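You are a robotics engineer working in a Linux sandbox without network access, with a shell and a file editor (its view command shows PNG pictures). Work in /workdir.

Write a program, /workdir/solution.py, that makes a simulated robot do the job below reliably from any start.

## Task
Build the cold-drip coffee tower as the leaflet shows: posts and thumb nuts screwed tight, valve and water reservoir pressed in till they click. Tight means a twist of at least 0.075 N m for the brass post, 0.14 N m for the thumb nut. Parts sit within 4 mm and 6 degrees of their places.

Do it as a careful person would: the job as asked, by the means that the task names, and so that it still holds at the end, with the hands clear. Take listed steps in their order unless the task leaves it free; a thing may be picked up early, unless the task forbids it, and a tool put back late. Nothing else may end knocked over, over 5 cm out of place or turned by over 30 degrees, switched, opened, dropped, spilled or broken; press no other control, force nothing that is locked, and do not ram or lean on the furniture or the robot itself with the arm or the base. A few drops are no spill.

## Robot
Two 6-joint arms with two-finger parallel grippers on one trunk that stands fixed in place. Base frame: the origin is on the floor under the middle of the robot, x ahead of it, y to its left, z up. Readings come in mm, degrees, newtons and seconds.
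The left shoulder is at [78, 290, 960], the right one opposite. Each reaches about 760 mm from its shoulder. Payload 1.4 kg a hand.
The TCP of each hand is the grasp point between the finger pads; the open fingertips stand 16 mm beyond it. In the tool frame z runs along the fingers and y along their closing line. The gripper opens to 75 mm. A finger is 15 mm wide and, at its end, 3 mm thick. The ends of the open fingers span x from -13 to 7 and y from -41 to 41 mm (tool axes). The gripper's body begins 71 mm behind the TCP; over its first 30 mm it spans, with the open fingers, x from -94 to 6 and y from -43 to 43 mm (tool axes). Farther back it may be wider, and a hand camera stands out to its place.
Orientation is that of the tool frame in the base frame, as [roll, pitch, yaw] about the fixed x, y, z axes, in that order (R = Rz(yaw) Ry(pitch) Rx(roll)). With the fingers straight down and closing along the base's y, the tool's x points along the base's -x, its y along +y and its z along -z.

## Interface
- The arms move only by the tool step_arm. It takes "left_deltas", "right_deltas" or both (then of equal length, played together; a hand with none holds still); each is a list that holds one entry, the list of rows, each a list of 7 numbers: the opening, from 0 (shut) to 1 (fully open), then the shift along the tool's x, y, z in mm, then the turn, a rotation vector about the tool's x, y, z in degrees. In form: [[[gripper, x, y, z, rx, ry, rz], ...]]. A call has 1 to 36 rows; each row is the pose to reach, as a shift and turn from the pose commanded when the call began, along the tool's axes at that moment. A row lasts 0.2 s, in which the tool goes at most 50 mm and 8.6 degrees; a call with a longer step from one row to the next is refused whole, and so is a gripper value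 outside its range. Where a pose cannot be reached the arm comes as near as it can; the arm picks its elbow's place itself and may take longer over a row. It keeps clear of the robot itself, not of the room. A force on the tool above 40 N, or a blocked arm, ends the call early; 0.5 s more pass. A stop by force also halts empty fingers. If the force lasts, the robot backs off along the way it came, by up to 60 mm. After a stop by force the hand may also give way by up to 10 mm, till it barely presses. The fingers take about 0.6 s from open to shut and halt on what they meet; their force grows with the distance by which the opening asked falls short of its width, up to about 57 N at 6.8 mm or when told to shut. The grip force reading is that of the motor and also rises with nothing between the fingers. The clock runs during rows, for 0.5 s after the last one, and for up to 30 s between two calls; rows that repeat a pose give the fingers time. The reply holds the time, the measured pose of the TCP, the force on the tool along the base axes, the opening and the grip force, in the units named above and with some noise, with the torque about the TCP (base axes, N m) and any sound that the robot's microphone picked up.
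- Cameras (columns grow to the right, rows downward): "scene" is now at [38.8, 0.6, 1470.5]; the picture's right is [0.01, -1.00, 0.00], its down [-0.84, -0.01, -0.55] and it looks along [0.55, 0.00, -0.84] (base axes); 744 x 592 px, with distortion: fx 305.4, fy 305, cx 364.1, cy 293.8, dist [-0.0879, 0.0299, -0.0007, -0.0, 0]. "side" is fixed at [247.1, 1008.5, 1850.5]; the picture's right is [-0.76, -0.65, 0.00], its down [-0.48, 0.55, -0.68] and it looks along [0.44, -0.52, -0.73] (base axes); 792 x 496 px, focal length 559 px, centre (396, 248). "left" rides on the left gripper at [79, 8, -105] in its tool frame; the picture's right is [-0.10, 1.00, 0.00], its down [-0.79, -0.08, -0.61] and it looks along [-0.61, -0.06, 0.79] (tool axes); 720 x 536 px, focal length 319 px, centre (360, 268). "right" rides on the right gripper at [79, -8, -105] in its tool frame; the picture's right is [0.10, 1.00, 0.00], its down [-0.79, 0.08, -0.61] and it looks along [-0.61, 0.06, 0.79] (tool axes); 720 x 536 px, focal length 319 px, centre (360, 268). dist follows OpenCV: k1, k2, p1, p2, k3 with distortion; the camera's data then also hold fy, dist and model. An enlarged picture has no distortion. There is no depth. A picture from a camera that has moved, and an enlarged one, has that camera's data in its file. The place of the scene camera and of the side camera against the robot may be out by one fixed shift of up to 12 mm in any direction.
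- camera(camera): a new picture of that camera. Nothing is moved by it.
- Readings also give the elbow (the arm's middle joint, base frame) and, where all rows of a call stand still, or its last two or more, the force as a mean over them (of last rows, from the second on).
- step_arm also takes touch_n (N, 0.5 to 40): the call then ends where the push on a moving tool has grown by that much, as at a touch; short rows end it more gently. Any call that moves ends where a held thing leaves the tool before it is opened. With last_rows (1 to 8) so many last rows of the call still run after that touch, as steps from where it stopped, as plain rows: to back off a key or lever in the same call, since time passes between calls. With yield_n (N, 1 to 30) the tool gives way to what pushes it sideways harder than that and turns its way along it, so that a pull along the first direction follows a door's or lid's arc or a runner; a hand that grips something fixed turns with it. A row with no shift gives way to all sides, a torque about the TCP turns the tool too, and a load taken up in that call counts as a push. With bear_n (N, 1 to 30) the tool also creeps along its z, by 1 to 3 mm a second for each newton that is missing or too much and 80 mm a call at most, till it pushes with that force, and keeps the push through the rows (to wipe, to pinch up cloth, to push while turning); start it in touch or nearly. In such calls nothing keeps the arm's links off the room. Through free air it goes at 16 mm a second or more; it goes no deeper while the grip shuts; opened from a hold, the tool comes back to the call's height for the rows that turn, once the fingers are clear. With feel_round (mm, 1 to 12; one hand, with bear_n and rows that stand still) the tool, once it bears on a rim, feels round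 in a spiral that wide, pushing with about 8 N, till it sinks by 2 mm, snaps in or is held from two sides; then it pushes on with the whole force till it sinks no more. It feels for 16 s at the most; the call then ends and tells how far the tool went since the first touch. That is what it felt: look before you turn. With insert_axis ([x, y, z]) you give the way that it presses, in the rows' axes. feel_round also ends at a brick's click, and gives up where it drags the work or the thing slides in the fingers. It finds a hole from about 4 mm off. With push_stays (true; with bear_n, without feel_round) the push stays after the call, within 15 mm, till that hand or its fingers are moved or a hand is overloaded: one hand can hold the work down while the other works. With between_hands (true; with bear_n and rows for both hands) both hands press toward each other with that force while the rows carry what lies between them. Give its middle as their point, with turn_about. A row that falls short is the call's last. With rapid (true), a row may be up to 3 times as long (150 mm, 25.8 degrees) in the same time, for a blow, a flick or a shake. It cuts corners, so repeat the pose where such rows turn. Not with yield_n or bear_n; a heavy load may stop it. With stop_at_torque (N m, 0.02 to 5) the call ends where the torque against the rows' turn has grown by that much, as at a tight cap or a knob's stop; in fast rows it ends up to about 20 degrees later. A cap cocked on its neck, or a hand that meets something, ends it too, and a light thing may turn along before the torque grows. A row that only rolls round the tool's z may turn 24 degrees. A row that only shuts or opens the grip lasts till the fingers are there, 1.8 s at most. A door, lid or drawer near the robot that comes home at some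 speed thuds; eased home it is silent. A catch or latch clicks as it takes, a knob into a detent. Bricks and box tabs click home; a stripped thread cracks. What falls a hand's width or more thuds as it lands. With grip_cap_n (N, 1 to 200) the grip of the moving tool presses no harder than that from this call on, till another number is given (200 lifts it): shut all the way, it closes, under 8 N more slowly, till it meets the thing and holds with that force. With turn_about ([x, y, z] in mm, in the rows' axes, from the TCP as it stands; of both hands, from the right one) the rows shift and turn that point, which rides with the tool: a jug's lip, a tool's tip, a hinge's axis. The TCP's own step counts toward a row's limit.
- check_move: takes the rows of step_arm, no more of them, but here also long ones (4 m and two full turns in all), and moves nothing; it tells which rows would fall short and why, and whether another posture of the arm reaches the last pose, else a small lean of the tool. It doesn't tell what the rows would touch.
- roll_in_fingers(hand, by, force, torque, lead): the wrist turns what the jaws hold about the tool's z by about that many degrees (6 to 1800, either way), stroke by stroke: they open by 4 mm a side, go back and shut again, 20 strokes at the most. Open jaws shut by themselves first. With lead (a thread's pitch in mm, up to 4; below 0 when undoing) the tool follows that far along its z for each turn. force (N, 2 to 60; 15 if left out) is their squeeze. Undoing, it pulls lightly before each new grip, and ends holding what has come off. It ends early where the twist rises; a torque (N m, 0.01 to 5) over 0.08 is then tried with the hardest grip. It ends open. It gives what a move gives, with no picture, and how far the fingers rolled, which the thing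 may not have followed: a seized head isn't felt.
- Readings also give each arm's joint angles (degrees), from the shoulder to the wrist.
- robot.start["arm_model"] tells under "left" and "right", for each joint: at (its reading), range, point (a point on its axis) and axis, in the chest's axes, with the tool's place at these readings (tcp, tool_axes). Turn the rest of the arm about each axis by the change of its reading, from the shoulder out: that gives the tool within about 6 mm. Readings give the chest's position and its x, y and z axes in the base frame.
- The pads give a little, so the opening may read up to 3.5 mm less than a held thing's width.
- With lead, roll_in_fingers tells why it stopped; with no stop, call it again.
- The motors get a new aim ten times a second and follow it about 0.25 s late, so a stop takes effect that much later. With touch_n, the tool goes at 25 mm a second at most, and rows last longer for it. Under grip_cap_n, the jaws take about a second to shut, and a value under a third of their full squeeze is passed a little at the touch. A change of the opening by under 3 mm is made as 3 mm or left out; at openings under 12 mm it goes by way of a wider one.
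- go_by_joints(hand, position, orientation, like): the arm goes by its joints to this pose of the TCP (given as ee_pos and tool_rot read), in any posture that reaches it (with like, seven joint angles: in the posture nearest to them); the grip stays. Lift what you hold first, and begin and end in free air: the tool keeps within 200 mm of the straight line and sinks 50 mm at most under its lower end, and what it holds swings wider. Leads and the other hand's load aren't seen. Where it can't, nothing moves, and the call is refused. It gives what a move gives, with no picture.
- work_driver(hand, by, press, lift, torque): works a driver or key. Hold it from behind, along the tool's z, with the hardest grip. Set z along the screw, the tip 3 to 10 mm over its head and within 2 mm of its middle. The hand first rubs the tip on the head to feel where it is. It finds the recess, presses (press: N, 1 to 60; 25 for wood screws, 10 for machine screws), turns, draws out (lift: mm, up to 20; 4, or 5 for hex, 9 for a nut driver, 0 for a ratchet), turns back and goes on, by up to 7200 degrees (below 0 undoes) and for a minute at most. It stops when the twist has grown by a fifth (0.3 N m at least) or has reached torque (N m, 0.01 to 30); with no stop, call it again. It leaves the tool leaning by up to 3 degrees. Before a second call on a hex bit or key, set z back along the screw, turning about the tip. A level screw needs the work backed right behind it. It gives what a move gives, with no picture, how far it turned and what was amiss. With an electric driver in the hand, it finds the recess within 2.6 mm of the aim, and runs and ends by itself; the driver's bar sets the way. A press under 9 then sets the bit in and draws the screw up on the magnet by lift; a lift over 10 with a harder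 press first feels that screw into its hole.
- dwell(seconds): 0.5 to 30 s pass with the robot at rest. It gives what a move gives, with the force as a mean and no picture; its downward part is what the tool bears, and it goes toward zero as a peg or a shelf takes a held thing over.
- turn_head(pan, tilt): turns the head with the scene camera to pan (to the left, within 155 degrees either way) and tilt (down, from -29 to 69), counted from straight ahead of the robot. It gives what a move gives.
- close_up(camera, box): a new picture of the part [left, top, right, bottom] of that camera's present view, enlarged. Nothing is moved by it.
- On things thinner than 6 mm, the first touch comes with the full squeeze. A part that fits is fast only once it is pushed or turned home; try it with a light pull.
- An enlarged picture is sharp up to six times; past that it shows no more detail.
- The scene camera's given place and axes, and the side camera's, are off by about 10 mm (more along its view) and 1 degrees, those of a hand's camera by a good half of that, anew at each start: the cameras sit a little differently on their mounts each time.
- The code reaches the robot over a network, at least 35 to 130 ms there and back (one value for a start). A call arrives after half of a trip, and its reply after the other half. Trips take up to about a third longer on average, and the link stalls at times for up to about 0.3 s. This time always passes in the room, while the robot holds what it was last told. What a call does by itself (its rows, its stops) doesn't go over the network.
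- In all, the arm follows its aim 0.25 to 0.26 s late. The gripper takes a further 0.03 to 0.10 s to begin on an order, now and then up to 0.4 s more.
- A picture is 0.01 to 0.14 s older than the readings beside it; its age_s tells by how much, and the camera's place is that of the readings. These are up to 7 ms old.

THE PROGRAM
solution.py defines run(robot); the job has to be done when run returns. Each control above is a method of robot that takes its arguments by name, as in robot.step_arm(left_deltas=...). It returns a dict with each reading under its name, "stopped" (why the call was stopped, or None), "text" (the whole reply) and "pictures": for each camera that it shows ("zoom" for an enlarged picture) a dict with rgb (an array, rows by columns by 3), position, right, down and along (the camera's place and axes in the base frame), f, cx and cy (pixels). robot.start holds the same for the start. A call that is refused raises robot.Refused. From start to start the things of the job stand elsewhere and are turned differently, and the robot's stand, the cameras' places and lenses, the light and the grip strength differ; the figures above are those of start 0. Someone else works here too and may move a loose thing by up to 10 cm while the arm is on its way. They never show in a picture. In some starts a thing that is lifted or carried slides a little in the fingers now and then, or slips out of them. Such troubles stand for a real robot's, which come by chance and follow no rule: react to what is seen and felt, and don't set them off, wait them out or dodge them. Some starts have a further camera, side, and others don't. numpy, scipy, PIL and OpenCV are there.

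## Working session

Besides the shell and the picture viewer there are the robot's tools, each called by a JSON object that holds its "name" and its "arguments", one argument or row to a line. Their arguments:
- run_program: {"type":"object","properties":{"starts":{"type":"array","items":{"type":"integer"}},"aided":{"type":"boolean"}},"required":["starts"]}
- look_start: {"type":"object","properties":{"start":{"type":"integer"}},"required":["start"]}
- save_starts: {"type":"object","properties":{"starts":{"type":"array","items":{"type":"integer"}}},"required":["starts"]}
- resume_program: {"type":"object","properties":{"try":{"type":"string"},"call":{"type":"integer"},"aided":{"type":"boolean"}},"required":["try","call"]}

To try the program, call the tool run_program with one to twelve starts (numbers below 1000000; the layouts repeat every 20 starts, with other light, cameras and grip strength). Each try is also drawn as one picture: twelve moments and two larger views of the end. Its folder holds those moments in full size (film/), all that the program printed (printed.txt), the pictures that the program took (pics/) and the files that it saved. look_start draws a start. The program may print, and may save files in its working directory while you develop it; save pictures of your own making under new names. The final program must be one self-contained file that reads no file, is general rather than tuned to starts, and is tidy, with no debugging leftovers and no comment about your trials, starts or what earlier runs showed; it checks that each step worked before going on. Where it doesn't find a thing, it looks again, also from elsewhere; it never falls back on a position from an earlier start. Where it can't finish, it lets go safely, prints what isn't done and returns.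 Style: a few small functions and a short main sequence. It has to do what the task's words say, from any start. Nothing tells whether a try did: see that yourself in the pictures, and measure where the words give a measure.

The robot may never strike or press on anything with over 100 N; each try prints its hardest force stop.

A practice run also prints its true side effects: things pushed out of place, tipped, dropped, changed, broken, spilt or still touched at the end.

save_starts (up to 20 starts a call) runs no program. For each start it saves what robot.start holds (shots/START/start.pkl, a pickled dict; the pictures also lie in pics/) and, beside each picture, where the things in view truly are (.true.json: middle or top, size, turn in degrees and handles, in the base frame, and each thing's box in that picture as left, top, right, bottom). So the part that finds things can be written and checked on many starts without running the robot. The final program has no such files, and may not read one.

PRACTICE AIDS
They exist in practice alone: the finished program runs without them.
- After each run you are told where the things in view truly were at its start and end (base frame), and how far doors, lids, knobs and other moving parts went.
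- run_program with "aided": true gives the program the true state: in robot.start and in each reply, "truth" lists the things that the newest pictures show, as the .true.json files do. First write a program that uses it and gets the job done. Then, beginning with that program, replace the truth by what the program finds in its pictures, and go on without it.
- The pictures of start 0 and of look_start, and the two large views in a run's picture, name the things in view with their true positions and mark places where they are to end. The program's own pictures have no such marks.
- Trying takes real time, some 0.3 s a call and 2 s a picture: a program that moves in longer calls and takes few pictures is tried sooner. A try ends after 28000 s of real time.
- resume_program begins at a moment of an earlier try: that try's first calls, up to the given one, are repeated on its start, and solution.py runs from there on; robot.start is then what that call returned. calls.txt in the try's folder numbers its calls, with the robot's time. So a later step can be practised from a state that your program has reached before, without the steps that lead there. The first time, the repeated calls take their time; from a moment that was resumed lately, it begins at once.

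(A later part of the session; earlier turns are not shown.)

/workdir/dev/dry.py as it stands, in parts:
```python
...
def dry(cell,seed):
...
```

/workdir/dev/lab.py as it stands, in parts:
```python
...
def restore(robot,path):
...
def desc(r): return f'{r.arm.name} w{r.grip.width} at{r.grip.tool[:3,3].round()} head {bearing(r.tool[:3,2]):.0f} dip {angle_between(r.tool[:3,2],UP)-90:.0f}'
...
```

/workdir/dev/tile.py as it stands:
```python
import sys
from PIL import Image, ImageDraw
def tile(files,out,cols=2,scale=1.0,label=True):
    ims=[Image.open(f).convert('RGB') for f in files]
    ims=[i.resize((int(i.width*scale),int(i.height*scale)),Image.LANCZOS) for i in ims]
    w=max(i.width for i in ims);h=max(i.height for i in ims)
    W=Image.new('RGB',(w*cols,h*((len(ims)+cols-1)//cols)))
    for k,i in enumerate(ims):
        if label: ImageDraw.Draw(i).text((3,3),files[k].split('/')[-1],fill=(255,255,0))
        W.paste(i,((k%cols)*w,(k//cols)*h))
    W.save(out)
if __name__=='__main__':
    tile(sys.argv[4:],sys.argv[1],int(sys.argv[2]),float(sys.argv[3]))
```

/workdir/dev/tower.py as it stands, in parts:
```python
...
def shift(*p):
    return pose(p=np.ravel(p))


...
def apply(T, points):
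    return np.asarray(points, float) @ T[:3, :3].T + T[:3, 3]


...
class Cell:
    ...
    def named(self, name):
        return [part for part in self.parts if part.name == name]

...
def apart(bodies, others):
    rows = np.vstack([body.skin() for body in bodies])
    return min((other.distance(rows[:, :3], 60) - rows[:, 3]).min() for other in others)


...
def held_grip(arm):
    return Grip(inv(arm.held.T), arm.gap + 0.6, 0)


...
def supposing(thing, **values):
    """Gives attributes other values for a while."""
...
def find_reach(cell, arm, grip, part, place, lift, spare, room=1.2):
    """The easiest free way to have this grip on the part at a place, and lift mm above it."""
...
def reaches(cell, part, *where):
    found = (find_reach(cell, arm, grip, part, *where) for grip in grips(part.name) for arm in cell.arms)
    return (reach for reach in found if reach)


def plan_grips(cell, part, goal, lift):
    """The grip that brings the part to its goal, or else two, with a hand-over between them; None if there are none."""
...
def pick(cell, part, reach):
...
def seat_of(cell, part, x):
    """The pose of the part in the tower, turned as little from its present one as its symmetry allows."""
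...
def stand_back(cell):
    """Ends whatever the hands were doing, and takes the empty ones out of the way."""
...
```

```bash
cd /workdir/dev; cat src/60_survey.py; cat mv.sh; grep -n "TROUBLE\|PLAN\|STEP" ../runs/034_start70/moves.txt | cut -c1-220 | head -70
```

```text
# ---------------------------------------------------------------- finding things

ON_TABLE, LOOSE = np.array([8, 8, 0.05, 0.02, 0.02, 6]), np.array([8, 8, 0.3, 1, 1, 10])
SEEN, SURE = 0.52, 0.64  # the share of its edges that a part shows when it is there, and that ends the search


def level_head(view, bodies, reach, rises=(0,)):
    """Corrects the scene camera's height and tilt, so that bodies of known size and height fit its view."""
    movers, trials = [view.camera] + bodies, []
    starts, pixels = [body.T for body in movers], [view.project(body.middle) for body in bodies]
    for rise in rises:
        view.camera.T = shift(0, 0, rise) @ starts[0]
        for body, body.T, pixel in zip(bodies, starts[1:], pixels):
            body.T = shift(view.point_at(pixel, body.middle[2]) - body.middle) @ body.T
        unknowns = [Unknown(body, [60, 60, *(ON_TABLE if stands(body) else LOOSE)[2:]], body.middle) for body in bodies]
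        matches = fit(itertools.product([view], bodies), unknowns + [Unknown(view.camera, [0, 0, 15, 0.5, 0.5, 0])], bodies, reach)
        trials.append((agreement(matches), [body.T for body in movers]))
    score, poses = max(trials, key=first)
    for body, T in zip(movers, poses):
        body.T = T
    return score


def find_table(view):
    """The table's rim, from where its green top ends in a picture as seen from above."""
    step, best = 4, (-np.inf, None)
    x, y = np.mgrid[-340:1300:step, -1100:1100:step]
    redness = np.clip(lookup(view.lab, *view.project(np.dstack([x, y, TABLE + 0 * x])).transpose(2, 0, 1))[..., 1], -8, 8)
    rim = TABLE_EDGES[0].edges(None, 2 * step)
    for yaw in np.arange(-60, 60, 1.5):
        T, template = pose(rot("z", yaw)) @ shift(0, 350, 0), np.zeros((240, 320), np.float32)
        for outside in range(-14, 15, step):
            cells = apply(T, rim[:, :3] + outside * np.cross(rim[:, 3:], UP))[:, :2] / step + (120.5, 160.5)
            np.add.at(template, tuple(cells.astype(int).clip(0, (239, 319)).T), np.sign(outside))
        _, score, _, (column, row) = cv2.minMaxLoc(cv2.matchTemplate(redness, template, cv2.TM_CCORR))
        best = max(best, (score, shift(x[row + 120, 0], y[0, column + 160], TABLE) @ T), key=first)
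    return Body("table", TABLE_EDGES, best[1])


def stands(body):
    return body.T[2, 2] > 0.99 and body.name not in ("valve", "reservoir")


def refine(views, body, poses, others, reach):
    """Fits a body from each of the poses; yields each Match while the body is in the pose that it led to."""
    for body.T in poses:
        unknown = Unknown(body, ON_TABLE if stands(body) else LOOSE, body.middle)
        yield fit(itertools.product(views, [body]), [unknown], others, reach)[body]


def jiggled(part, count, size):
    """Poses near the part's own on the table."""
    return [shift(x, y, 0) @ about(part.middle, rot("z", yaw)) @ part.T for x, y, yaw in DICE.normal(0, size, (count, 3))]


def furnish(cell, view, rises):
    """Finds the table, and with it the counter and the two leaflets."""
    table = find_table(view)
    leaflets = [Body("leaflet", FURNITURE["leaflet"], table.T @ place) for place in LEAFLETS]
    if rises:
        level_head(view, [table, leaflets[1]], 24, rises)
    for body in [table] + leaflets:
        poses = [body.T @ shift(x, 0, 0) for x in range(-24, 25, 8)]
        body.T = max(((m.share, body.T) for m in refine([view], body, poses, cell.parts, 10)), key=first)[1]
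    cell.furniture[1:] = [Body(name, FURNITURE[name], table.T) for name in ("table", "counter")] + leaflets


def table_spots(cell):
    return apply(cell.furniture[1].T, [(x, y, 0) for x in range(25, 480, 90) for y in range(-45, -570 - x, -90)])


@functools.cache
def restings(name):
    """The poses in which a part can rest on a table: the upright ones, and all others."""
    if name not in PINCHES:
        return [pose(rot("z", yaw)) for yaw in range(-180, 180 if name == "block" else 0, 5)], []
    profile, poses = SHAPES[name][0].loops[0], []
    hull = ConvexHull(np.vstack([profile, profile * (-1, 1)]))
    for ends, (outward, upward, offset) in zip(hull.points[hull.simplices], hull.equations):
        if outward > -1e-6 and upward > -0.99 and length(ends[0] - ends[1]) > 14:
            T = pose(rot("y", np.degrees(np.arctan2(outward, -upward))), -offset * UP)
            T = shift(-apply(T, SHAPES[name][0].box.mean(0)) * (1, 1, 0)) @ T
            poses += [pose(rot("z", yaw)) @ T for yaw in range(0, 360, 360 if upward > 0.99 else 4 if name == "post" else 15)]
    return [np.eye(4)], poses


def likeness(view, part, spots):
    """How like the part's own, from 0 to 1, the colour is where the view should show it; the spots show the table's."""
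    colour = view.colour(0.85 * part.skin()[::3, :3] + 0.15 * part.middle) - view.colour(spots)
    tints = np.outer(np.linspace(0.7, 1.2, 6), TINTS[part.name])
    return 1 / (1 + (max(length((colour - tints) * (0.3, 1.3, 1)).min() - 8, 0) / 15) ** 2)


def guesses(cell, view, part, spots, poses, each):
    """The likeliest places of the part in these poses: so many for each of the spots, within 55 mm of it."""
    found, table = [], table_spots(cell)
    for spot in spots[view.shows(spots, -50)]:
        here = []
        for T in poses:
            part.T = shift(spot) @ T
            outline = Outline(view, part, [])
            if len(outline) > 30:
                scores, level = outline.votes(55 * view.scale(spot))
                _, score, _, best = cv2.minMaxLoc(scores)
                pixel = view.project(part.middle) + level * (np.array(best) - len(scores) // 2)
                part.T = shift(view.point_at(pixel, part.middle[2]) - part.middle) @ part.T
                here.append((score * likeness(view, part, table), part.T))
        found += heapq.nlargest(each, here, first)
    return [T for _, T in heapq.nlargest(30, found, first)]


def is_possible(cell, part):
    """Whether the part is over the table and not inside something else."""
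    others = [body for body in cell.movables if part not in body.chain()]
    return (cell.furniture[1].distance(np.array([[*part.middle[:2], TABLE - 5]]))[0] < 5
            and apart([part], others + cell.furniture) > -4 and all(length(part.middle - other.middle) > 12 for other in others))


def rate(cell, views, part, poses):
    """Fits the part from each of the poses; yields the score and the pose of each fit that is possible."""
    for match in refine(views, part, poses, cell.movables + cell.furniture[2:], 4):
        if match.points > 40 and match.share > 0.2 and is_possible(cell, part):
            tints = [likeness(view, part, table_spots(cell)) for view in views if view.shows(part.middle)]
            yield match.share * max(tints, default=0), part.T


def settle(cell, views, part, poses, best):
    """Fits the part from the poses, and from near the most promising ones; returns the best score and pose so far."""
    for found in heapq.nlargest(4, rate(cell, views, part, poses), first):
        for size in (6, 3, 2) if max(best[0], found[0]) < SURE else ():
            found = max([found, *rate(cell, views, part, jiggled(part.at(found[1]), 10, size))], key=first)
        best = max(best, found, key=first)
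    part.T = best[1]
    return best


def search(cell, views, part, poses, best):
    """Looks for the part in these poses all over the table, and then more closely round the likeliest place."""
    spots = table_spots(cell)
    for each in (5, 30):
        if best[0] < SURE:
            best = settle(cell, views, part, [T for view in views for T in guesses(cell, view, part, spots, poses, each)], best)
            spots = np.array([[*part.middle[:2], TABLE]]) if best[0] else spots[:0]
    return best


def locate(cell, views, part, enough=SEEN):
    """Looks for a missing part: where it was, on the block, in the tower, and then all over the table."""
    places = [] if part.T is None else [part.T]
    places += [cell.block.T @ shift(peg) for peg in PEGS.get(part.name, []) if cell.block in cell.parts]
    places += [cell.base.T @ shift(x, 0, BASE_TOP + sum(SEATS[name][:2]))
               for name, x in STEPS if name == part.name and cell.base in cell.parts]
    best = settle(cell, views, part, places, (0, part.T))
    for poses in restings(part.name) if best[0] < SEEN else ():
        best = search(cell, views, part, poses, best)
    if best[0] > enough:
        cell.missing.remove(part)
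        cell.parts.append(part)
        for view in views:
            view.erase(part)
    return best[0]


def survey(cell, view):
    """Finds the furniture and the parts in a panorama, and corrects the scene camera by them."""
    furnish(cell, view, range(-30, 31, 10))
    locate(cell, [view], cell.base, 0.3)
    level_head(view, cell.parts or cell.furniture[3:], 4, range(-24, 25, 6))
    for part in list(cell.missing):
        locate(cell, [view], part)
    level_head(view, cell.parts or cell.furniture[3:], 4)
    furnish(cell, view, ())


def overview(cell, arm):
    """A view of the table from a hand's camera, which stays valid after the arm has gone again."""
    middle = apply(cell.furniture[1].T, (220, -330 + 110 * arm.side, 0)) + DICE.normal(0, 40, 3) * (1, 1, 0)
    heading = bearing(middle - arm_root(arm.side))
    tools = (tool_pose(middle, heading, dip) @ shift(-CAMERA_IN_TOOL - distance * unit([-0.4, 0, 1]))
             for distance in (480, 420, 360) for dip in range(75, 30, -10))
    postures = (arm.posture_for(T, 6) for T in tools)
    cell.travel(arm, next((q for q in postures if q is not None and cell.clearance(arm, [q], 75)[0] > 30), None))
    view = cell.panorama(arm.camera, table_spots(cell))
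    cell.refit([view], {}, 3, 10)
    view.camera = Body("still", T=arm.camera.world)
    cell.park(arm)
    return view


def review(cell):
    """Checks that the loose parts are still where they were, and looks for those that are not, also from the hands."""
    views = [cell.panorama(cell.head, table_spots(cell))]
    loose = [part for part in cell.parts if part.parent is None]
    matches = cell.refit(views, {part: NUDGED for part in loose}, reach=4)
    for part in loose:
        if matches[part].points > 40 and matches[part].share < 0.42:
            cell.lose(part)
    for arm, enough in ((None, SEEN), *((arm, cell.strictness) for arm in cell.arms if not arm.held)):
        with contextlib.suppress(NoWay):
            views += [overview(cell, arm)] if arm and cell.missing else []
        for part in cell.parts if cell.missing else ():
            views[-1].erase(part)
        for part in list(cell.missing):
            locate(cell, views, part, enough)


#!/bin/bash
# mv.sh [from] [to] [run]: compact moves log of the newest run
R=${3:-$(ls -d /workdir/runs/* | tail -1)}
awk -v a=${1:-0} -v b=${2:-99999} '$1>=a && $1<=b' $R/moves.txt | sed -E 's/ bias \[[^]]*\]//; s/  +/ /g; s/\[ /[/g; s/ \]/]/g; s/, / /g; s/([ [-])0\.([0-9])/\1.\2/g'
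35:54 ## STEP 0 post
37:60 ## PLAN post 0.1s [('right', 4, 15.8, 71, 30)]
198:213 ## STEP 1 post
204:223 ## PLAN post 0.1s [('right', 4, 15.8, 71, 30)]
328:354 ## STEP 2 flask
333:363 ## PLAN flask 1.4s None
351:383 ## TROUBLE the flask had to be laid better first ['run', 'do_step', 'do_step', 'mount', 'set_in', 'fetch']
355:391 ## PLAN flask 3.1s None
373:412 ## TROUBLE the flask had to be laid better first ['run', 'do_step', 'do_step', 'mount', 'set_in', 'fetch']
377:420 ## PLAN flask 3.6s [('left', 10, 64, 25, -45), ('right', 3, 64, 27, 45)]
419:474 ## STEP 3 wide shelf
425:484 ## PLAN wide shelf 1.3s [('right', 5, 30, 19, 90), ('left', 3, 12, 6, 0)]
509:592 ## STEP 4 chamber
514:601 ## PLAN chamber 0.5s [('right', 11, 52, 46, 38)]
550:645 ## STEP 5 filter
555:654 ## PLAN filter 0.1s [('right', 4, 11, 40, 45)]
583:690 ## STEP 6 spreader
588:699 ## PLAN spreader 0.1s [('right', 3, 54, 20, 45)]
616:733 ## STEP 7 narrow shelf
621:742 ## PLAN narrow shelf 1.4s [('right', 4, 30, 19, 90), ('left', 3, 12, 6, 0)]
660:795 ## STEP 8 nut
665:804 ## PLAN nut 0.2s [('right', 7, 21.8, 18, 30)]
795:929 ## STEP 9 nut
801:939 ## PLAN nut 0.0s [('right', 3, 21.8, 19, 45)]
811:952 ## TROUBLE the right arm was stopped: stopped in row 6 (right hand): the held thing left the tool; the commanded pose is now the measured one ['set_in', 'travel', 'follow', 'send', 'step', 'step']
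812:953 ## TROUBLE the nut has slipped out of the fingers ['do_step', 'do_step', 'stand_back', 'still_holds', 'step', 'step']
818:966 ## PLAN nut 4.4s None
829:978 ## TROUBLE there is no place to put the nut down ['do_step', 'mount', 'set_in', 'fetch', 'bring_nearer', 'put_down']
832:985 ## PLAN nut 3.9s None
834:987 ## TROUBLE there is no place to put the nut down ['do_step', 'mount', 'set_in', 'fetch', 'bring_nearer', 'put_down']
837:990 ## TROUBLE there is no place to put the nut down ['run', 'run', 'do_step', 'do_step', 'empty_hands', 'put_down']
840:997 ## PLAN nut 3.9s None
842:999 ## TROUBLE there is no place to put the nut down ['do_step', 'mount', 'set_in', 'fetch', 'bring_nearer', 'put_down']
845:1006 ## PLAN nut 4.0s None
847:1008 ## TROUBLE there is no place to put the nut down ['do_step', 'mount', 'set_in', 'fetch', 'bring_nearer', 'put_down']
850:1015 ## PLAN nut 3.9s None
852:1017 ## TROUBLE there is no place to put the nut down ['do_step', 'mount', 'set_in', 'fetch', 'bring_nearer', 'put_down']
855:1020 ## TROUBLE there is no place to put the nut down ['run', 'run', 'do_step', 'do_step', 'empty_hands', 'put_down']
858:1027 ## PLAN nut 3.9s None
860:1029 ## TROUBLE there is no place to put the nut down ['do_step', 'mount', 'set_in', 'fetch', 'bring_nearer', 'put_down']
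863:1036 ## PLAN nut 3.9s None
865:1038 ## TROUBLE there is no place to put the nut down ['do_step', 'mount', 'set_in', 'fetch', 'bring_nearer', 'put_down']
868:1045 ## PLAN nut 3.9s None
870:1047 ## TROUBLE there is no place to put the nut down ['do_step', 'mount', 'set_in', 'fetch', 'bring_nearer', 'put_down']
873:1050 ## TROUBLE there is no place to put the nut down ['run', 'run', 'do_step', 'do_step', 'empty_hands', 'put_down']
876:1057 ## PLAN nut 3.9s None
878:1059 ## TROUBLE there is no place to put the nut down ['do_step', 'mount', 'set_in', 'fetch', 'bring_nearer', 'put_down']
881:1066 ## PLAN nut 3.9s None
883:1068 ## TROUBLE there is no place to put the nut down ['do_step', 'mount', 'set_in', 'fetch', 'bring_nearer', 'put_down']
884:1068 ## TROUBLE the nut could not be mounted ['<module>', 'run', 'run', 'run', 'do_step', 'do_step']
887:1071 ## TROUBLE there is no place to put the nut down ['run', 'run', 'run', 'finish', 'empty_hands', 'put_down']
890:1074 ## TROUBLE there is no place to put the nut down ['run', 'run', 'run', 'finish', 'empty_hands', 'put_down']
893:1077 ## TROUBLE there is no place to put the nut down ['run', 'run', 'run', 'finish', 'empty_hands', 'put_down']
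```

```bash
cd /workdir/dev; cat src/25_parts.py; cat drop.py drop.sh dry.py
```

```text
# ---------------------------------------------------------------- the parts

POST_SPAN = 75.0
BASE_TOP, BLOCK_TOP = 20.0, 24.0


def shelf(half_width, disc, hole, eye):
    a, r = np.degrees(np.arcsin(half_width / disc)), 9
    half = np.vstack([arc(90 - r, r - half_width, r, -90, 0), arc(90 - r, half_width - r, r, 0, 90),
                      arc(0, 0, disc, a, 180 - a)])
    holes = [arc(0, 0, hole), arc(POST_SPAN, 0, eye), arc(-POST_SPAN, 0, eye)]
    return [Slab([np.vstack([half, -half])] + holes, 0, 12)]


STUD = [(0, 0), (2.9, 0), (2.9, 10), (2.1, 11), (0, 11)]
SHAPES = {
    "base": [Slab([rectangle(-94.8, 94.8, -49.7, 49.7)], 6, BASE_TOP - 0.3),
             Lathe(rectangle(33.2, 37.7, 0, 5.8), shift(0, 0, BASE_TOP)),
             Lathe(STUD, shift(POST_SPAN, 0, BASE_TOP)), Lathe(STUD, shift(-POST_SPAN, 0, BASE_TOP)),
             Slab([rectangle(-93, 93, -48, 48)], 0, 9)],
    "block": [Slab([rectangle(-110, 110, -65, 65), arc(-70, 25, 8.5), arc(-75, -40, 7.1)], 0, BLOCK_TOP)],
    "wide shelf": shelf(15, 36, 18.2, 6.2),
    "narrow shelf": shelf(15, 28, 7.2, 3.7),
    "post": [Lathe([(0, 0), (7.9, 0), (7.9, 90), (5.5, 90), (5.5, 204.5), (2.9, 206.3), (2.9, 223), (2.1, 224), (0, 224)])],
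    "flask": [Lathe([(0, 0), (29.5, 0), (32, 4), (32, 36), (18.7, 59), (19.5, 59), (19.5, 66), (18.7, 66), (22, 75),
                     (19.5, 75), (16.5, 66), (0, 40)])],
    "chamber": [Lathe([(0, 0), (16, 0), (17.5, 1.5), (17.5, 16), (26, 16), (26, 66), (23, 66), (23, 19), (0, 19)])],
    "filter": [Lathe([(0, 0), (21.5, 0), (21.5, 4), (2.8, 4), (2.8, 24), (5.5, 24), (5.5, 38), (0, 38)])],
    "spreader": [Lathe([(0, 0), (21.6, 0), (21.6, 7), (27, 7), (27, 19), (23.4, 19), (23.4, 9), (0, 9)])],
    "nut": [Lathe([(0, 0), (10.9, 0), (10.9, 17.6), (7.2, 23.1), (0, 23.1)], crease=60)],
    "valve": [Lathe([(0, 0), (1.8, 0), (6.5, 8.5), (6.5, 22), (15.8, 22), (15.8, 48), (9.5, 48), (8.2, 46), (8.2, 30), (0, 30)])],
    "reservoir": [Lathe([(0, 0), (7, 0), (7, 15), (16, 15), (29, 29), (29, 85), (26, 85), (26, 32), (0, 20)])],
    "cover": [Lathe([(0, 0), (25, 0), (25, 7), (30, 7), (30, 12), (8, 12), (8, 27), (6, 29), (0, 29)])],
}
WEIGHTS = {"post": 1.0, "flask": 0.8, "reservoir": 0.6}
TINTS = {"base": (-22, 19, 3), "block": (32, 12, 7), "wide shelf": (5, 34, 26), "narrow shelf": (-14, 21, 5), "post": (0, 23, 36),
         "flask": (7, 2, -8), "chamber": (-9, 19, 19), "filter": (26, 9, -15), "spreader": (20, 10, -6), "nut": (-30, 12, -3),
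         "valve": (9, 18, 37), "reservoir": (19, 2, -24), "cover": (-26, 19, 6)}  # Lab colours, less the table's
PEGS = {"post": [(20, 35, BLOCK_TOP), (85, 35, BLOCK_TOP)], "nut": [(10, -40, BLOCK_TOP), (75, -40, BLOCK_TOP)],
        "valve": [(-75, -40, 2)], "reservoir": [(-70, 25, 9)]}  # where the block has room for parts

# The furniture, measured from the front left corner of the table top: x into the table, y to the left.
TABLE_EDGES = [Wire([(300, 0, 0), (0, 0, 0), (0, -548.5, 0), (300, -849, 0)]), Wire([(0, 0, -26), (0, -548.5, -26), (300, -849, -26)])]
SHEET, BRACE = pose(rot("y", -60.5), (-93, 0, 0)), [(-94, 0), (84, 0), (24, 213)]
FURNITURE = {
    "table": [Hull([(x, y, z) for x, y in ((0, 0), (0, -549), (594, -1145), (1160, -1145), (1160, 0)) for z in (0, -25)])],
    "counter": [Hull(cuboid(27, 1200, 0, 600, 148, 180)), Hull(cuboid(60, 1200, 12, 600, -300, 150)),
                Hull(cuboid(400, 900, 55, 550, 180, 420)), Hull(cuboid(65, 130, 150, 285, 180, 355))],
    "leaflet": [Slab([rectangle(0, 303, -210, 210)], 0, 2, SHEET), Slab([rectangle(-94, 93, -210, 210)], 0, 2)]
    + [Slab([BRACE], y - 1, y + 1, pose(rot("x", 90))) for y in (-126, 126)],
}
LEAFLETS = [shift(495, -217, 0), pose(rot("z", 180), (495, -665, 0))]  # where to look for them


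# ---------------------------------------------------------------- the robot's shape

def finger(side):
    """One finger, with its inner face at y = 0. A section is its z, least and greatest x, and thickness."""
    sections = [(15.5, -7.5, 6.8, 3), (-15, -30, 7, 8), (-37, -47, 7, 18), (-50, -93, 7, 24), (-78, -93, 7, 26)]
    return [Hull([p for z, x0, x1, thick in pair for p in cuboid(x0, x1, 0, side * thick, z, z)])
            for pair in zip(sections, sections[1:])]


FINGER_OUTLINE = np.array([(-45.3, 0.7, -40.1), (-33.5, 1.1, -19.4), (-16.7, 0, -0.1), (-4, 0, 14), (5.9, 0.2, 14.7),
                           (6.7, 2.7, 14.6), (6.8, 7.5, -12.7), (7.1, 16.5, -34.8), (7.4, 23, -51.2)])
FINGERS, FINGERTIP = [finger(1), finger(-1)], np.array([6.0, 0, 15])
PALM = [Hull(cuboid(-94, 6, -43, 43, -101, -71)),
        Balls([(x, 0, -118, 13) for x in (0, 20, 40, 60)] + [(87, y, -116, 19) for y in (-7, 7)] + [(-92, 0, -96, 22)])]
LINKS = [[Balls([(0, 0, -45, 50), (20, 0, 0, 52)])],
         [Balls([(0, 0, z, 44) for z in range(44, 264, 44)])],
         [Balls([(0, 0, 0, 52)] + [(x, 0, 60, 40) for x in range(45, 245, 40)])],
         [Balls([(0, 0, 0, 47), (40, 0, 60, 40), (74, 0, 50, 36), (74, 0, 72, 42)])],
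         [Balls([(x, 0, 0, 37) for x in (-15, 15, 45)])]]
TRUNK = [Hull(cuboid(-90, 165, -400, 400, 840, 895)), Hull(cuboid(-100, -20, -40, 40, 890, 1500)),
         Hull(cuboid(-100, 70, -70, 70, 1400, 1520))]


"""dry recovery from a dropped part: drop.py name seed0 count"""
from dry import *
name=sys.argv[1].replace('_',' ');out=[];t0=time.time();P=[]
def plan(c,p,*a):
    r=lab._plan(c,p,*a);P.append(''.join(x.arm.name[0].upper() for x in r or []));return r
tower.plan_grips=plan;tower.print=lambda s:P.append('' if 'laid better' in s or 'screwed' in s else '('+s.split(': ')[-1][4:24]+')')
tower.ATTEMPTS=6
for s in range(int(sys.argv[2]),int(sys.argv[2])+int(sys.argv[3])):
    cell=restore(None,f'cells_v2/{s*7%20+20}.pkl');rng=tower.DICE=np.random.default_rng(s);W=dry(cell,s);P.clear()
    tower.screw=lambda *a:None
    if not cell.named(name): continue
    for n,x in STEPS:
        if not cell.named(n): continue
        part=choose(cell,n,x)
        if n==name: break
        part.parent=cell.base;part.T=shift(x,0,BASE_TOP+SEATS[n].height)
    R=restings(name)[1] or restings(name)[0];tilts=sorted({round(T[2,2],2) for T in R});tilt=tilts[s%len(tilts)];R=[T for T in R if round(T[2,2],2)==tilt];a=part.middle
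    while 1:
        p=a+(cell.base.middle-a)*rng.random()+rng.normal(0,50,3);part.T=shift(p[0],p[1],TABLE)@R[rng.integers(len(R))]
        if is_possible(cell,part) and apart([part],[b for b in cell.parts if b is not part]+cell.furniture[2:])>1: break
    d=f'{s} t{np.degrees(np.arccos(tilt)):.0f} y{bearing(part.T[:,2]):.0f} {part.middle[:2].round().astype(int)} g{apart([part],[b for b in cell.parts if b is not part]+cell.furniture[2:]):.0f}'
    tower.choose=lambda *a:part
    try: tower.do_step(cell,name,x);out.append(f't{np.degrees(np.arccos(tilt)):.0f}'+'+'.join(P).replace('++','+'))
    except Trouble: out.append(f'\n   FAIL {d} -> t{angle_between(part.world[:3,2],UP):.0f} y{bearing(part.world[:,2]):.0f} {part.middle[:2].round().astype(int)} {set(P)}\n  ')
print(name,'%.0fs'%(time.time()-t0),*out)
export OMP_NUM_THREADS=1 OPENBLAS_NUM_THREADS=1
echo $1 | xargs -n1 -P2 sh -c "timeout ${4:-250} python drop.py \$0 $2 $3 2>&1 | tail -${5:-14}" | grep -v '^ *$'
"""ideal offline run of the whole sequence on a surveyed cell"""
from lab import *
import lab
lab.note=lambda *a:None;W0=np.zeros(6)
def dry(cell,seed):
    rng=np.random.default_rng(seed);W=dict(calls=0,rows=0,worst=(99,))
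    for a in cell.arms:
        if not a.samples and seed<1000: a.errors=rng.normal(size=(4,6))*ERROR_SPREAD*[[.2],[1],[1],[1]]+np.outer([1,0,0,0],W0);a.frame.T=a.root
    def send(a,Q,push=0.):
        W['calls']+=1;W['rows']+=len(Q);a.posture=np.array(Q[-1]);a.push=push;a.show(a.posture,a.gap if a.opening==0 and a.gap<a.shut else a.opening)
        if a.opening>0 or not getattr(a,'on',0): a.gap=a.opening;a.on=0
        a.show(a.posture,a.gap);return dict(text='click')
    def grip(a,f):
        a.opening=0.;a.on=1
        for g in np.arange(a.gap,-1,-.5):
            a.show(a.posture,g)
            if apart(cell.parts,a.fingers[:1])+apart(cell.parts,a.fingers[1:])<0 or apart(a.fingers,cell.parts)<-.5: break
        a.gap=max(g,0)
    def grasp(a,g,force=30): a.opening=0.;a.on=1;a.gap=g.width-.6;a.show(a.posture,a.gap)
    def spread(a,o): a.opening=a.gap=min(o,75.);a.on=0;a.show(a.posture,a.gap)
    Arm.shut=99;Arm.send=send;Arm.grip=lambda a,f:None;tower.grasp=grasp;Arm.spread=spread;Arm.learn=lambda a:None;Arm.still_holds=lambda a:True
    tower.sight=lambda *a,**k:None;tower.review=lambda c:None;tower.press_home=lambda c,r,x:release(r)
    def stroke(sw,p,*a): p.tw=getattr(p,'tw',0)+np.ptp(sw.headings);W['sw']=np.ptp(sw.headings);sw.arm.gap=sw.grip.width;return .3*(p.tw>1440)
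    tower.stroke=stroke
    return W
if __name__=='__main__':
    s=int(sys.argv[1]);cell=restore(None,f'cells/{s%20+20}.pkl');only=sys.argv[2:]
    C=pickle.load(open('truecams.pkl','rb'))[s%20+20][0]
    if 0: cell.named('valve')[0].T=cell.head.T@inv(C)@pickle.load(open('true_valve.pkl','rb'))[34]
    if s%20==12: cell.named('reservoir')[0].T=cell.head.T@inv(C)@pose(rot('z',-14)@rot('y',53),(693,-144,771))@shift(0,0,-42.5)
    G=cell.head.T@inv(C);W0=np.r_[apply(G,TABLE*UP)-TABLE*UP,turn_vector(G)];tower.DICE=np.random.default_rng(s)
    W=dry(cell,s);out=[];P=[];t0=time.time()
    def plan(c,p,*a):
        r=lab._plan(c,p,*a);P.append(''.join(x.arm.name[0].upper() for x in r or []));return r
    tower.plan_grips=plan;tower.print=lambda *a:None
    for n,x in STEPS:
        part=choose(cell,n,x);P.clear();W['sw']=''
        try:
            if only and n not in only: raise Trouble('')
            for again in (1,1,1,0):
                try: tower.stand_back(cell);mount(cell,part,x);break
                except Trouble as e:
                    if not again: raise
                    if 'laid better' not in str(e): P.append(f'({str(e)[:20]})')
            tower.stand_back(cell);out.append(f"{n[:2]}{'+'.join(P)}{W['sw']}")
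        except Exception as e:
            if str(e): out.append(f"{n[:2]}{'+'.join(P)}[{str(e)[:28]} @{[f.name for f in traceback.extract_tb(e.__traceback__)][2:]}]".replace("'",''))
            for a in cell.arms: a.held=None;a.posture=PARKED;a.opening=a.gap=75.;a.push=0;a.show(PARKED,75)
        part.parent=cell.base;part.T=shift(x,0,BASE_TOP+SEATS[n].height)@shift(tower.DICE.normal(0,.8,3)*(n not in TIGHT))
    print(s,'%.0fs'%(time.time()-t0),*out)
```

```bash
cd /workdir/dev; bash mv.sh 945 988 ../runs/034_start70 | cut -c1-260; ls ../runs/034_start70/v09[5-9]*; bash mv.sh 354 425 ../runs/034_start70 | grep -v "^[0-9]* [0-9.]* [lr] " | cut -c1-200
```

```text
945 1653.1 r 4 p [489.8 -474.4 782.3] lag [-.24 .62 .54 .27 -.14 -.04] -+++-+ gap 35.9 .0 F [1.7 .6 .7] [.01 -.02 -.04]
946 1654.6 r 4 p [489.8 -473.3 781.9] lag [.32 .61 .15 -.23 .31 -.04] +++-++ gap 35.9 .0 F [-.3 -1.1 .2] [-.03 -.02 .04]
947 1656.0 r 1 p [489.9 -473.3 781.9] lag [.32 .61 .15 -.23 .31 -.04] +++-++ gap 21.1 27.2 F [.06 -.21 .44] [.03 .01 .0]
948 1657.8 r 6 p [491.8 -473.7 799.7] lag [.16 -1. -.81 .79 .31 .19] +--+++ gap 21.1 27.1 F [.2 -.6 -1.6] [.03 -.03 .01]
949 1659.7 r 6 p [492. -473.2 817.5] lag [.08 -.96 -.74 .61 .22 .1] +--+++ gap 21.1 27.2 F [-.5 -.1 -1.3] [.02 -.03 .01]
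952 ## TROUBLE the right arm was stopped: stopped in row 6 (right hand): the held thing left the tool; the commanded pose is now the measured one ['set_in' 'travel' 'follow' 'send' 'step' 'step']
953 ## TROUBLE the nut has slipped out of the fingers ['do_step' 'do_step' 'stand_back' 'still_holds' 'step' 'step']
954 1669.2 r 11 p [201.8 -555.6 1290.8] lag [-.09 -.65 0. .22 .05 -.17] ---++- gap .0 5.6 F [1.4 -.7 -2.1] [-.01 -.01 -.03]
960 LOOK .82 ['scene'] | base 455,0.78 [.11 -.03 0.] [-.01 -.01 .06] | block 365,0.92 [.01 -.02 -0.] [-0. -0. 0.] | valve 188,0.86 [0. -.01 -0.] [0. -0. .01] | reservoir 295,0.74 [.01 -.01 -0.] [-0. -0. -0.] | cover 234,0.86 [-.01 -0. -0.] [0. 0. 0.]
961 1680.6 l 12 p [372.7 97.3 1048.1] lag [.16 .44 .58 .29 -.11 -.31] ++-+0- gap 35.5 .2 F [1.1 -.5 .7] [-.02 .0 .0]
965 LOOK .76 ['left'] left [.2 1.03 -3.03] .35
966 1685.2 l 12 p [202.2 542.1 1284.] lag [-.32 -.23 .29 -1.26 .06 .41] --+-++ gap 35.5 .0 F [.2 -.6 -.6] [.04 .05 .0]
966 ## PLAN nut 4.4s None
967 1715.3 r 13 p [605.6 -359.7 803.9] lag [.16 1.01 .03 -.19 .33 .41] +++-++ gap 51.9 .0 F [-1.1 .0 1.5] [-.01 .0 -.01]
969 LOOK .88 ['right' 'scene'] right [1.04 1.97 -1.31] .30 | wide shelf 53,0.91 [-.27 -0. 0.] [0. 0. -0.] | narrow shelf 12,0.98 [-.03 .09 0.] [-0. 0. .01] | chamber 0,0.00 [0. 0. 0.] [0. 0. 0.] | filter 0,0.00 [0. 0. 0.] [0. 0. 0.] | spreader 0,0.00 [0. 0. 0.
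970 1717.8 r 5 p [613.3 -362.7 778.9] lag [-.24 .81 -.52 -.56 .26 .17] -+--++ gap 37.1 .0 F [-2.8 .1 .6] [.01 .01 -.01]
971 1719.6 r 6 p [623.4 -365.4 758.9] lag [-.16 1.2 -.7 -.35 .21 -0.] -+--++ gap 37.1 .0 F [-1.7 .1 .5] [-.02 .0 .0]
972 1721.1 r 4 p [625.2 -365.2 757.5] lag [.26 1.02 -.59 .08 .21 -.1] ++--++ gap 37.1 .0 F [-1.5 .4 .9] [-.02 .02 .0]
973 1722.5 r 4 p [625.1 -364.9 757.] lag [.25 .91 -.47 .55 .2 -.37] ++-++- gap 37.1 .0 F [-1.3 .2 .1] [.02 -.02 -.04]
974 1724.1 r 1 p [624.5 -364.4 757.2] lag [.22 .76 -0. -.16 .31 -.08] ++-++- gap 21.1 26.5 F [-2.29 .05 .29] [.01 -.04 -.03]
975 1726.0 r 6 p [625.8 -364.5 775.1] lag [.19 -1.3 -.35 .29 .16 -.2] +--++- gap 21.1 26.5 F [.6 .3 -1.4] [-.04 .0 -.03]
976 1727.8 r 6 p [626.3 -364.4 792.8] lag [.17 -1.35 -.24 .3 .17 -.2] +--++- gap 21.1 26.5 F [.5 -.4 -.3] [-.01 -.02 -.01]
978 LOOK .90 ['right' 'scene'] right [-.38 -1.37 -.94] .22 | wide shelf 41,0.91 [-.11 .08 0.] [-0. -0. .01] | narrow shelf 42,0.90 [-.06 -.05 0.] [0. -0. -.01] | chamber 0,0.00 [0. 0. 0.] [0. 0. 0.] | filter 0,0.00 [0. 0. 0.] [0. 0. 0.] | spreader 0,0.00 [0. 0
978 ## TROUBLE there is no place to put the nut down ['do_step' 'mount' 'set_in' 'fetch' 'bring_nearer' 'put_down']
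979 1735.4 r 8 p [626. -365.7 791.8] lag [.17 -1.35 -.24 .3 .17 -.2] +--++- gap 21.1 26.4 F [.38 -.01 -.83] [.01 -.03 .0]
985 LOOK .82 ['scene'] | base 455,0.76 [-.12 .2 0.] [-.01 -.01 .08] | block 295,0.92 [.03 -.02 -0.] [-0. 0. 0.] | valve 188,0.86 [.01 -.02 -0.] [0. -0. .02] | reservoir 295,0.81 [.01 -.01 -0.] [0. 0. 0.] | cover 234,0.86 [-.05 -.01 -0.] [0. 0. 0.]
985 ## PLAN nut 3.9s None
987 LOOK .90 ['right' 'scene'] right [0. -.06 .04] .03 | wide shelf 40,0.91 [-.04 .04 0.] [-0. -0. .01] | narrow shelf 41,0.88 [-.02 .01 0.] [-0. 0. 0.] | chamber 0,0.00 [0. 0. 0.] [0. 0. 0.] | filter 0,0.00 [0. 0. 0.] [0. 0. 0.] | spreader 0,0.00 [0. 0. 0.] [
987 ## TROUBLE there is no place to put the nut down ['do_step' 'mount' 'set_in' 'fetch' 'bring_nearer' 'put_down']
988 1748.5 r 8 p [626. -365.8 791.9] lag [.17 -1.35 -.24 .3 .17 -.2] +--++- gap 21.1 26.3 F [.12 -.09 -.87] [-.02 -.04 .01]
../runs/034_start70/v0960s0.jpg
../runs/034_start70/v0965l0.jpg
../runs/034_start70/v0969r0.jpg
../runs/034_start70/v0969s1.jpg
../runs/034_start70/v0978r0.jpg
../runs/034_start70/v0978s1.jpg
../runs/034_start70/v0985s0.jpg
../runs/034_start70/v0987r0.jpg
../runs/034_start70/v0987s1.jpg
../runs/034_start70/v0990r0.jpg
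../runs/034_start70/v0990s1.jpg
../runs/034_start70/v0997s0.jpg
../runs/034_start70/v0999r0.jpg
../runs/034_start70/v0999s1.jpg
354 ## STEP 2 flask
363 LOOK .82 ['scene'] | base 562,0.75 [-.15 .09 .01] [.05 -.02 -.08] | block 365,0.92 [-.17 -.01 -0.] [-.01 -.01 -.04] | wide shelf 343,0.93 [-.07 -.03 -0.] [-0. 0. -.02] | narrow shelf 290,0.94 [-.0
363 ## PLAN flask 1.4s None
367 LOOK .83 ['left' 'scene'] left [2.83 2.09 1.16] .25 | base 143,0.91 [.24 .22 .01] [.02 -.01 .07] | flask 432,0.68 [.04 .23 -.03] [.01 -.01 -0.]
376 LOOK .83 ['left' 'scene'] left [-.62 -.67 -1.36] .21 | base 114,0.91 [.06 .05 0.] [.01 0. 0.] | flask 329,0.73 [-1.62 -1.08 -.71] [-.2 1.03 .26]
380 LOOK .82 ['left' 'scene'] left [-.74 .66 -.58] .30 | base 53,0.91 [-.05 .02 -0.] [-0. 0. -.03] | flask 298,0.72 [.11 -.37 -.09] [.13 .1 -.17]
383 ## TROUBLE the flask had to be laid better first ['run' 'do_step' 'do_step' 'mount' 'set_in' 'fetch']
391 LOOK .78 ['scene'] | base 562,0.76 [-.33 -.19 .01] [.01 -.01 -.01] | block 365,0.92 [-.07 .05 -0.] [-.01 -.01 0.] | wide shelf 343,0.93 [-.07 .02 -0.] [-0. 0. -.01] | narrow shelf 290,0.94 [-.07 .
391 ## PLAN flask 3.1s None
395 LOOK .79 ['right' 'scene'] right [-2.27 1.78 -1.89] .31 | base 0,0.00 [0. 0. 0.] [0. 0. 0.] | flask 293,0.71 [-.6 1.25 .06] [.02 -0. .53]
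404 LOOK .73 ['right' 'scene'] right [-.13 -.01 -.87] .06 | base 0,0.00 [.01 .19 0.] [-0. 0. .02] | flask 179,0.42 [-.21 .47 .69] [-1.61 -1.39 -1.59]
406 LOOK .76 ['right' 'scene'] right [-.03 .05 -.04] .09 | base 0,0.00 [.01 .23 0.] [0. -0. .03] | flask 181,0.65 [.04 -4.33 4.29] [-2.64 -2.21 -2.63]
409 LOOK .80 ['right' 'scene'] right [-.1 -.87 .7] .21 | base 0,0.00 [0. 0. 0.] [0. 0. 0.] | flask 400,0.71 [-1.31 1.15 -.92] [-1.49 -2.71 -1.48]
412 ## TROUBLE the flask had to be laid better first ['run' 'do_step' 'do_step' 'mount' 'set_in' 'fetch']
420 LOOK .77 ['scene'] | base 562,0.76 [-.14 -.2 .01] [0. -0. -.01] | block 365,0.92 [-.1 .04 -0.] [-0. -.01 .01] | wide shelf 343,0.93 [-.11 0. -0.] [-0. 0. 0.] | narrow shelf 290,0.94 [-.12 -.01 -0.
420 ## PLAN flask 3.6s [('left' 10 64 25 -45) ('right' 3 64 27 45)]
424 LOOK .78 ['left' 'scene'] left [.52 -.35 3.14] .22 | base 260,0.76 [.02 .13 -.01] [-.01 .01 -.1] | flask 254,0.66 [.49 .61 -.03] [-0. -0. -.68]
```

```bash
cd /workdir/dev; R=../runs/034_start70; python tile.py /tmp/a.jpg 2 0.9 $R/v0969r0.jpg $R/v0978r0.jpg $R/v0978s1.jpg $R/v0376l0.jpg; python tile.py /tmp/b.jpg 3 0.32 $R/v0363s0.jpg $R/v0391s0.jpg $R/v0420s0.jpg; cat t56.py
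```

```text
from t48 import *
def pics(d):
    """call number -> picture"""
    calls=[l.split() for l in open(d+'/calls.txt')];F=sorted(glob.glob(d+'/pics/*.png'),key=lambda p:int(os.path.basename(p).split('_')[0]))
    F=[f for f in F if not os.path.basename(f).startswith('000')]
    return dict(zip([int(c[0]) for c in calls if c[-1] in('camera','close_up')],F))
def load_pic(p):
    j=json.load(open(p[:-3]+'json'));j['rgb']=cv2.imread(p)[...,::-1];return j
if __name__=='__main__':
  d='/workdir/runs/033_start73';PX=pics(d);L=pickle.load(open(d+'/log.pkl','rb'))
  looks=[int(l.split()[0]) for l in open(d+'/moves.txt') if "LOOK" in l and "'left', 'scene', 'right'" in l and 715<int(l.split()[0])<850]
  for s in (0,.5):
    cell=restore(None,d+'/step7.pkl');p=cell.named('narrow shelf')[0];l,r=cell.arms;out=[];t=time.time()
    for n in looks:
        for a in cell.arms:
            e=[x for x in L if x['arm']==a.name and x['n']<n][-1];a.frame.T=a.root;a.gap=e['gap'];a.posture=inverse(a.side,inv(a.root)@e['hand']);a.show(a.posture,a.gap)
        if p.parent is None: p.T=shift(0,0,31)@seat_of(cell,p,0);p.attach(l.hand);l.held=p;rr=18
        else: rr=6
        V=[View(load_pic(PX[n-2+k]),c) for k,c in enumerate((l.camera,cell.head,r.camera))]
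        fr={b:[s,s,0,0,0,0] for b in cell.parts if b.parent is cell.base and b.name!='post'}
        m=lab._refit(cell,V,{**fr,cell.base:NUDGED,p:HELD*rr/6},rr/4,rr)
        miss=inv(seat_of(cell,p,0))@p.world;ends=np.outer([-1,1],[75,0,0]);e=apply(miss,ends)-ends
        if miss[2,3]<22: print(n,e[:,:2].ravel().round(1),[round(m[b].share,2).item() for b in cell.named('post')+cell.named('spreader')])
    print(time.time()-t,[(b.name,b.T[:3,3].round(1)) for b in fr])
```

View /tmp/a.jpg

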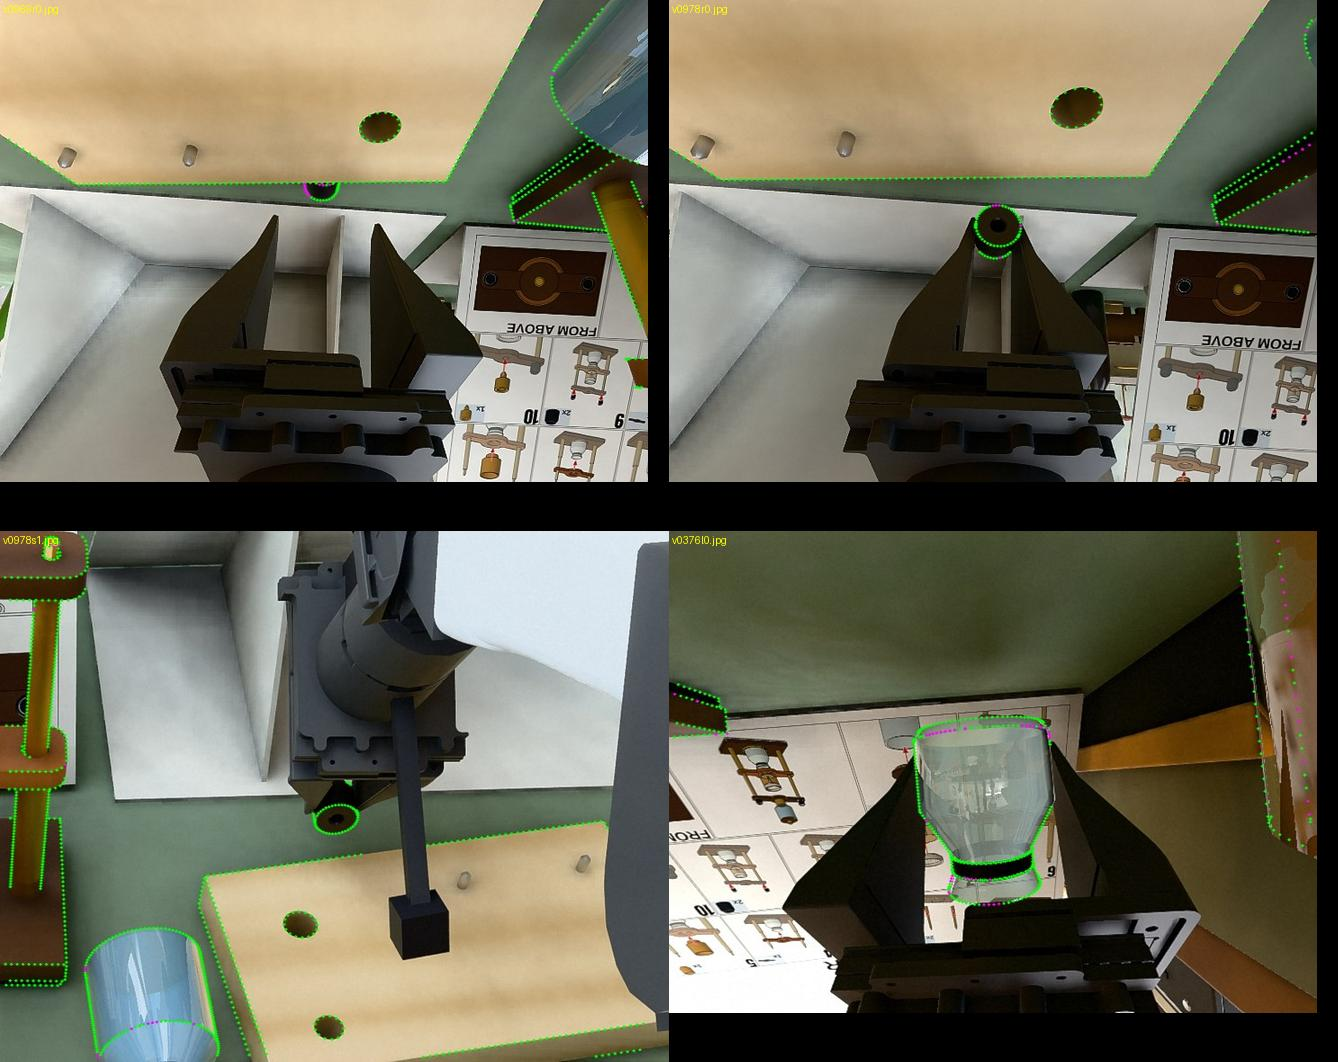

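View /tmp/b.jpg

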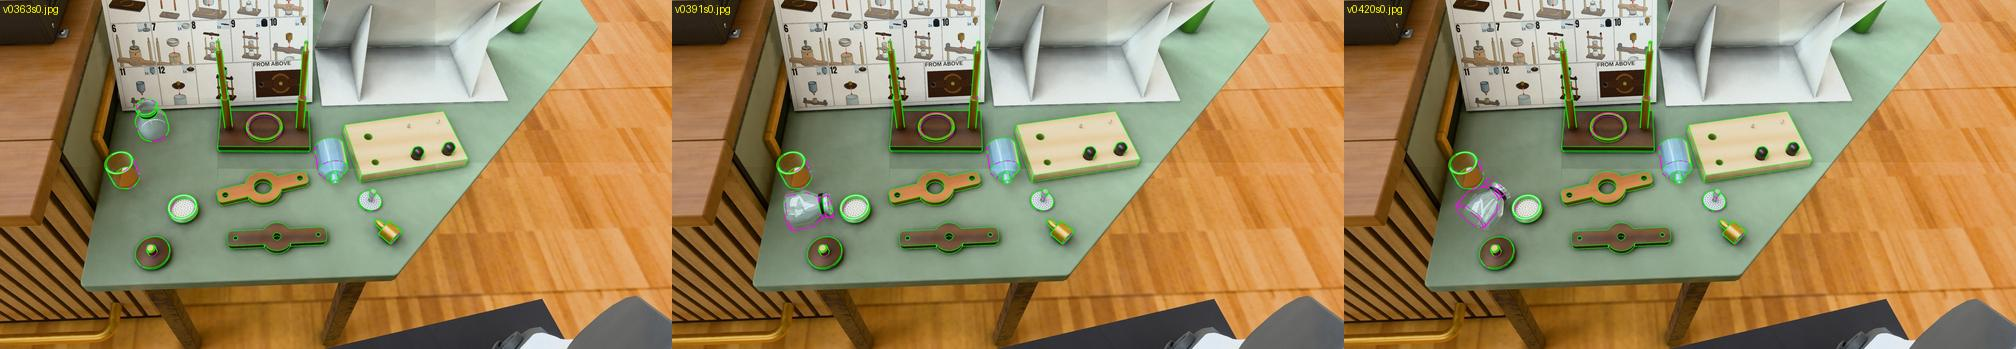

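```bash
cd /workdir/dev; export OMP_NUM_THREADS=1 OPENBLAS_NUM_THREADS=1; cat > t60.py <<'E'
from dry import *
cell=restore(None,'../runs/034_start70/step2.pkl');W=dry(cell,1);stand_back(cell)
part=cell.named('flask')[0];print(part.middle,cell.base.middle)
goal=seat_of(cell,part,0)
for r in reaches(cell,part,goal,26,RELEASE): print('end',desc(r),round(r.cost))
S=list(reaches(cell,part,part.world,PICK_LIFT,14))
for r in S: print('start',desc(r),round(r.cost))
pick(cell,part,min(S,key=first));arm=[a for a in cell.arms if a.held][0]
others=[o for o in cell.parts if o is not part]+cell.furniture[2:]
for x in range(420,40,-30):
    row=''
    for y in range(-40,-800,-30):
        spot=apply(cell.furniture[1].T,(x,y,0));P=shift(spot)
        if y<-500-x: row+=' ';continue
        if apart([part.at(P)],others)<15: row+='#';continue
        r=find_reach(cell,arm,held_grip(arm),part,P,PICK_LIFT,RELEASE)
        r4=r or find_reach(cell,arm,held_grip(arm),part,shift(0,0,4)@P,PICK_LIFT,RELEASE)
        c='o' if r else '4' if r4 else '.'
        if r4:
            with supposing(part,T=P,parent=None),supposing(arm,held=None):
                if plan_grips(cell,part,goal,26): c='P' if r else 'p'
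        row+=c
    print(x,row)
E
time python t60.py
```

```text
[698.76 102.06 777.48] [ 640.36 -127.97  752.86]
end right w64 at[-1.  0. 27.] head -1 dip 45 2
end right w64 at[-2.  0. 27.] head 9 dip 38 2
end right w64 at[-1.  0. 28.] head -1 dip 52 3
start left w64 at[-2.  0. 27.] head -1 dip 38 3
420 ##########################
390 ##########################
360 #.ooo#####################
330 .oooo####################.
300 ...oo####################.
270 ##..P#################### 
240 ###PPP##################  
210 ###P###################   
180 ######################    
150 ###################..     
120 PP#################.      
90 P##################       
60 P#################        
real	0m21.428s
user	0m21.237s
sys	0m0.106s
```

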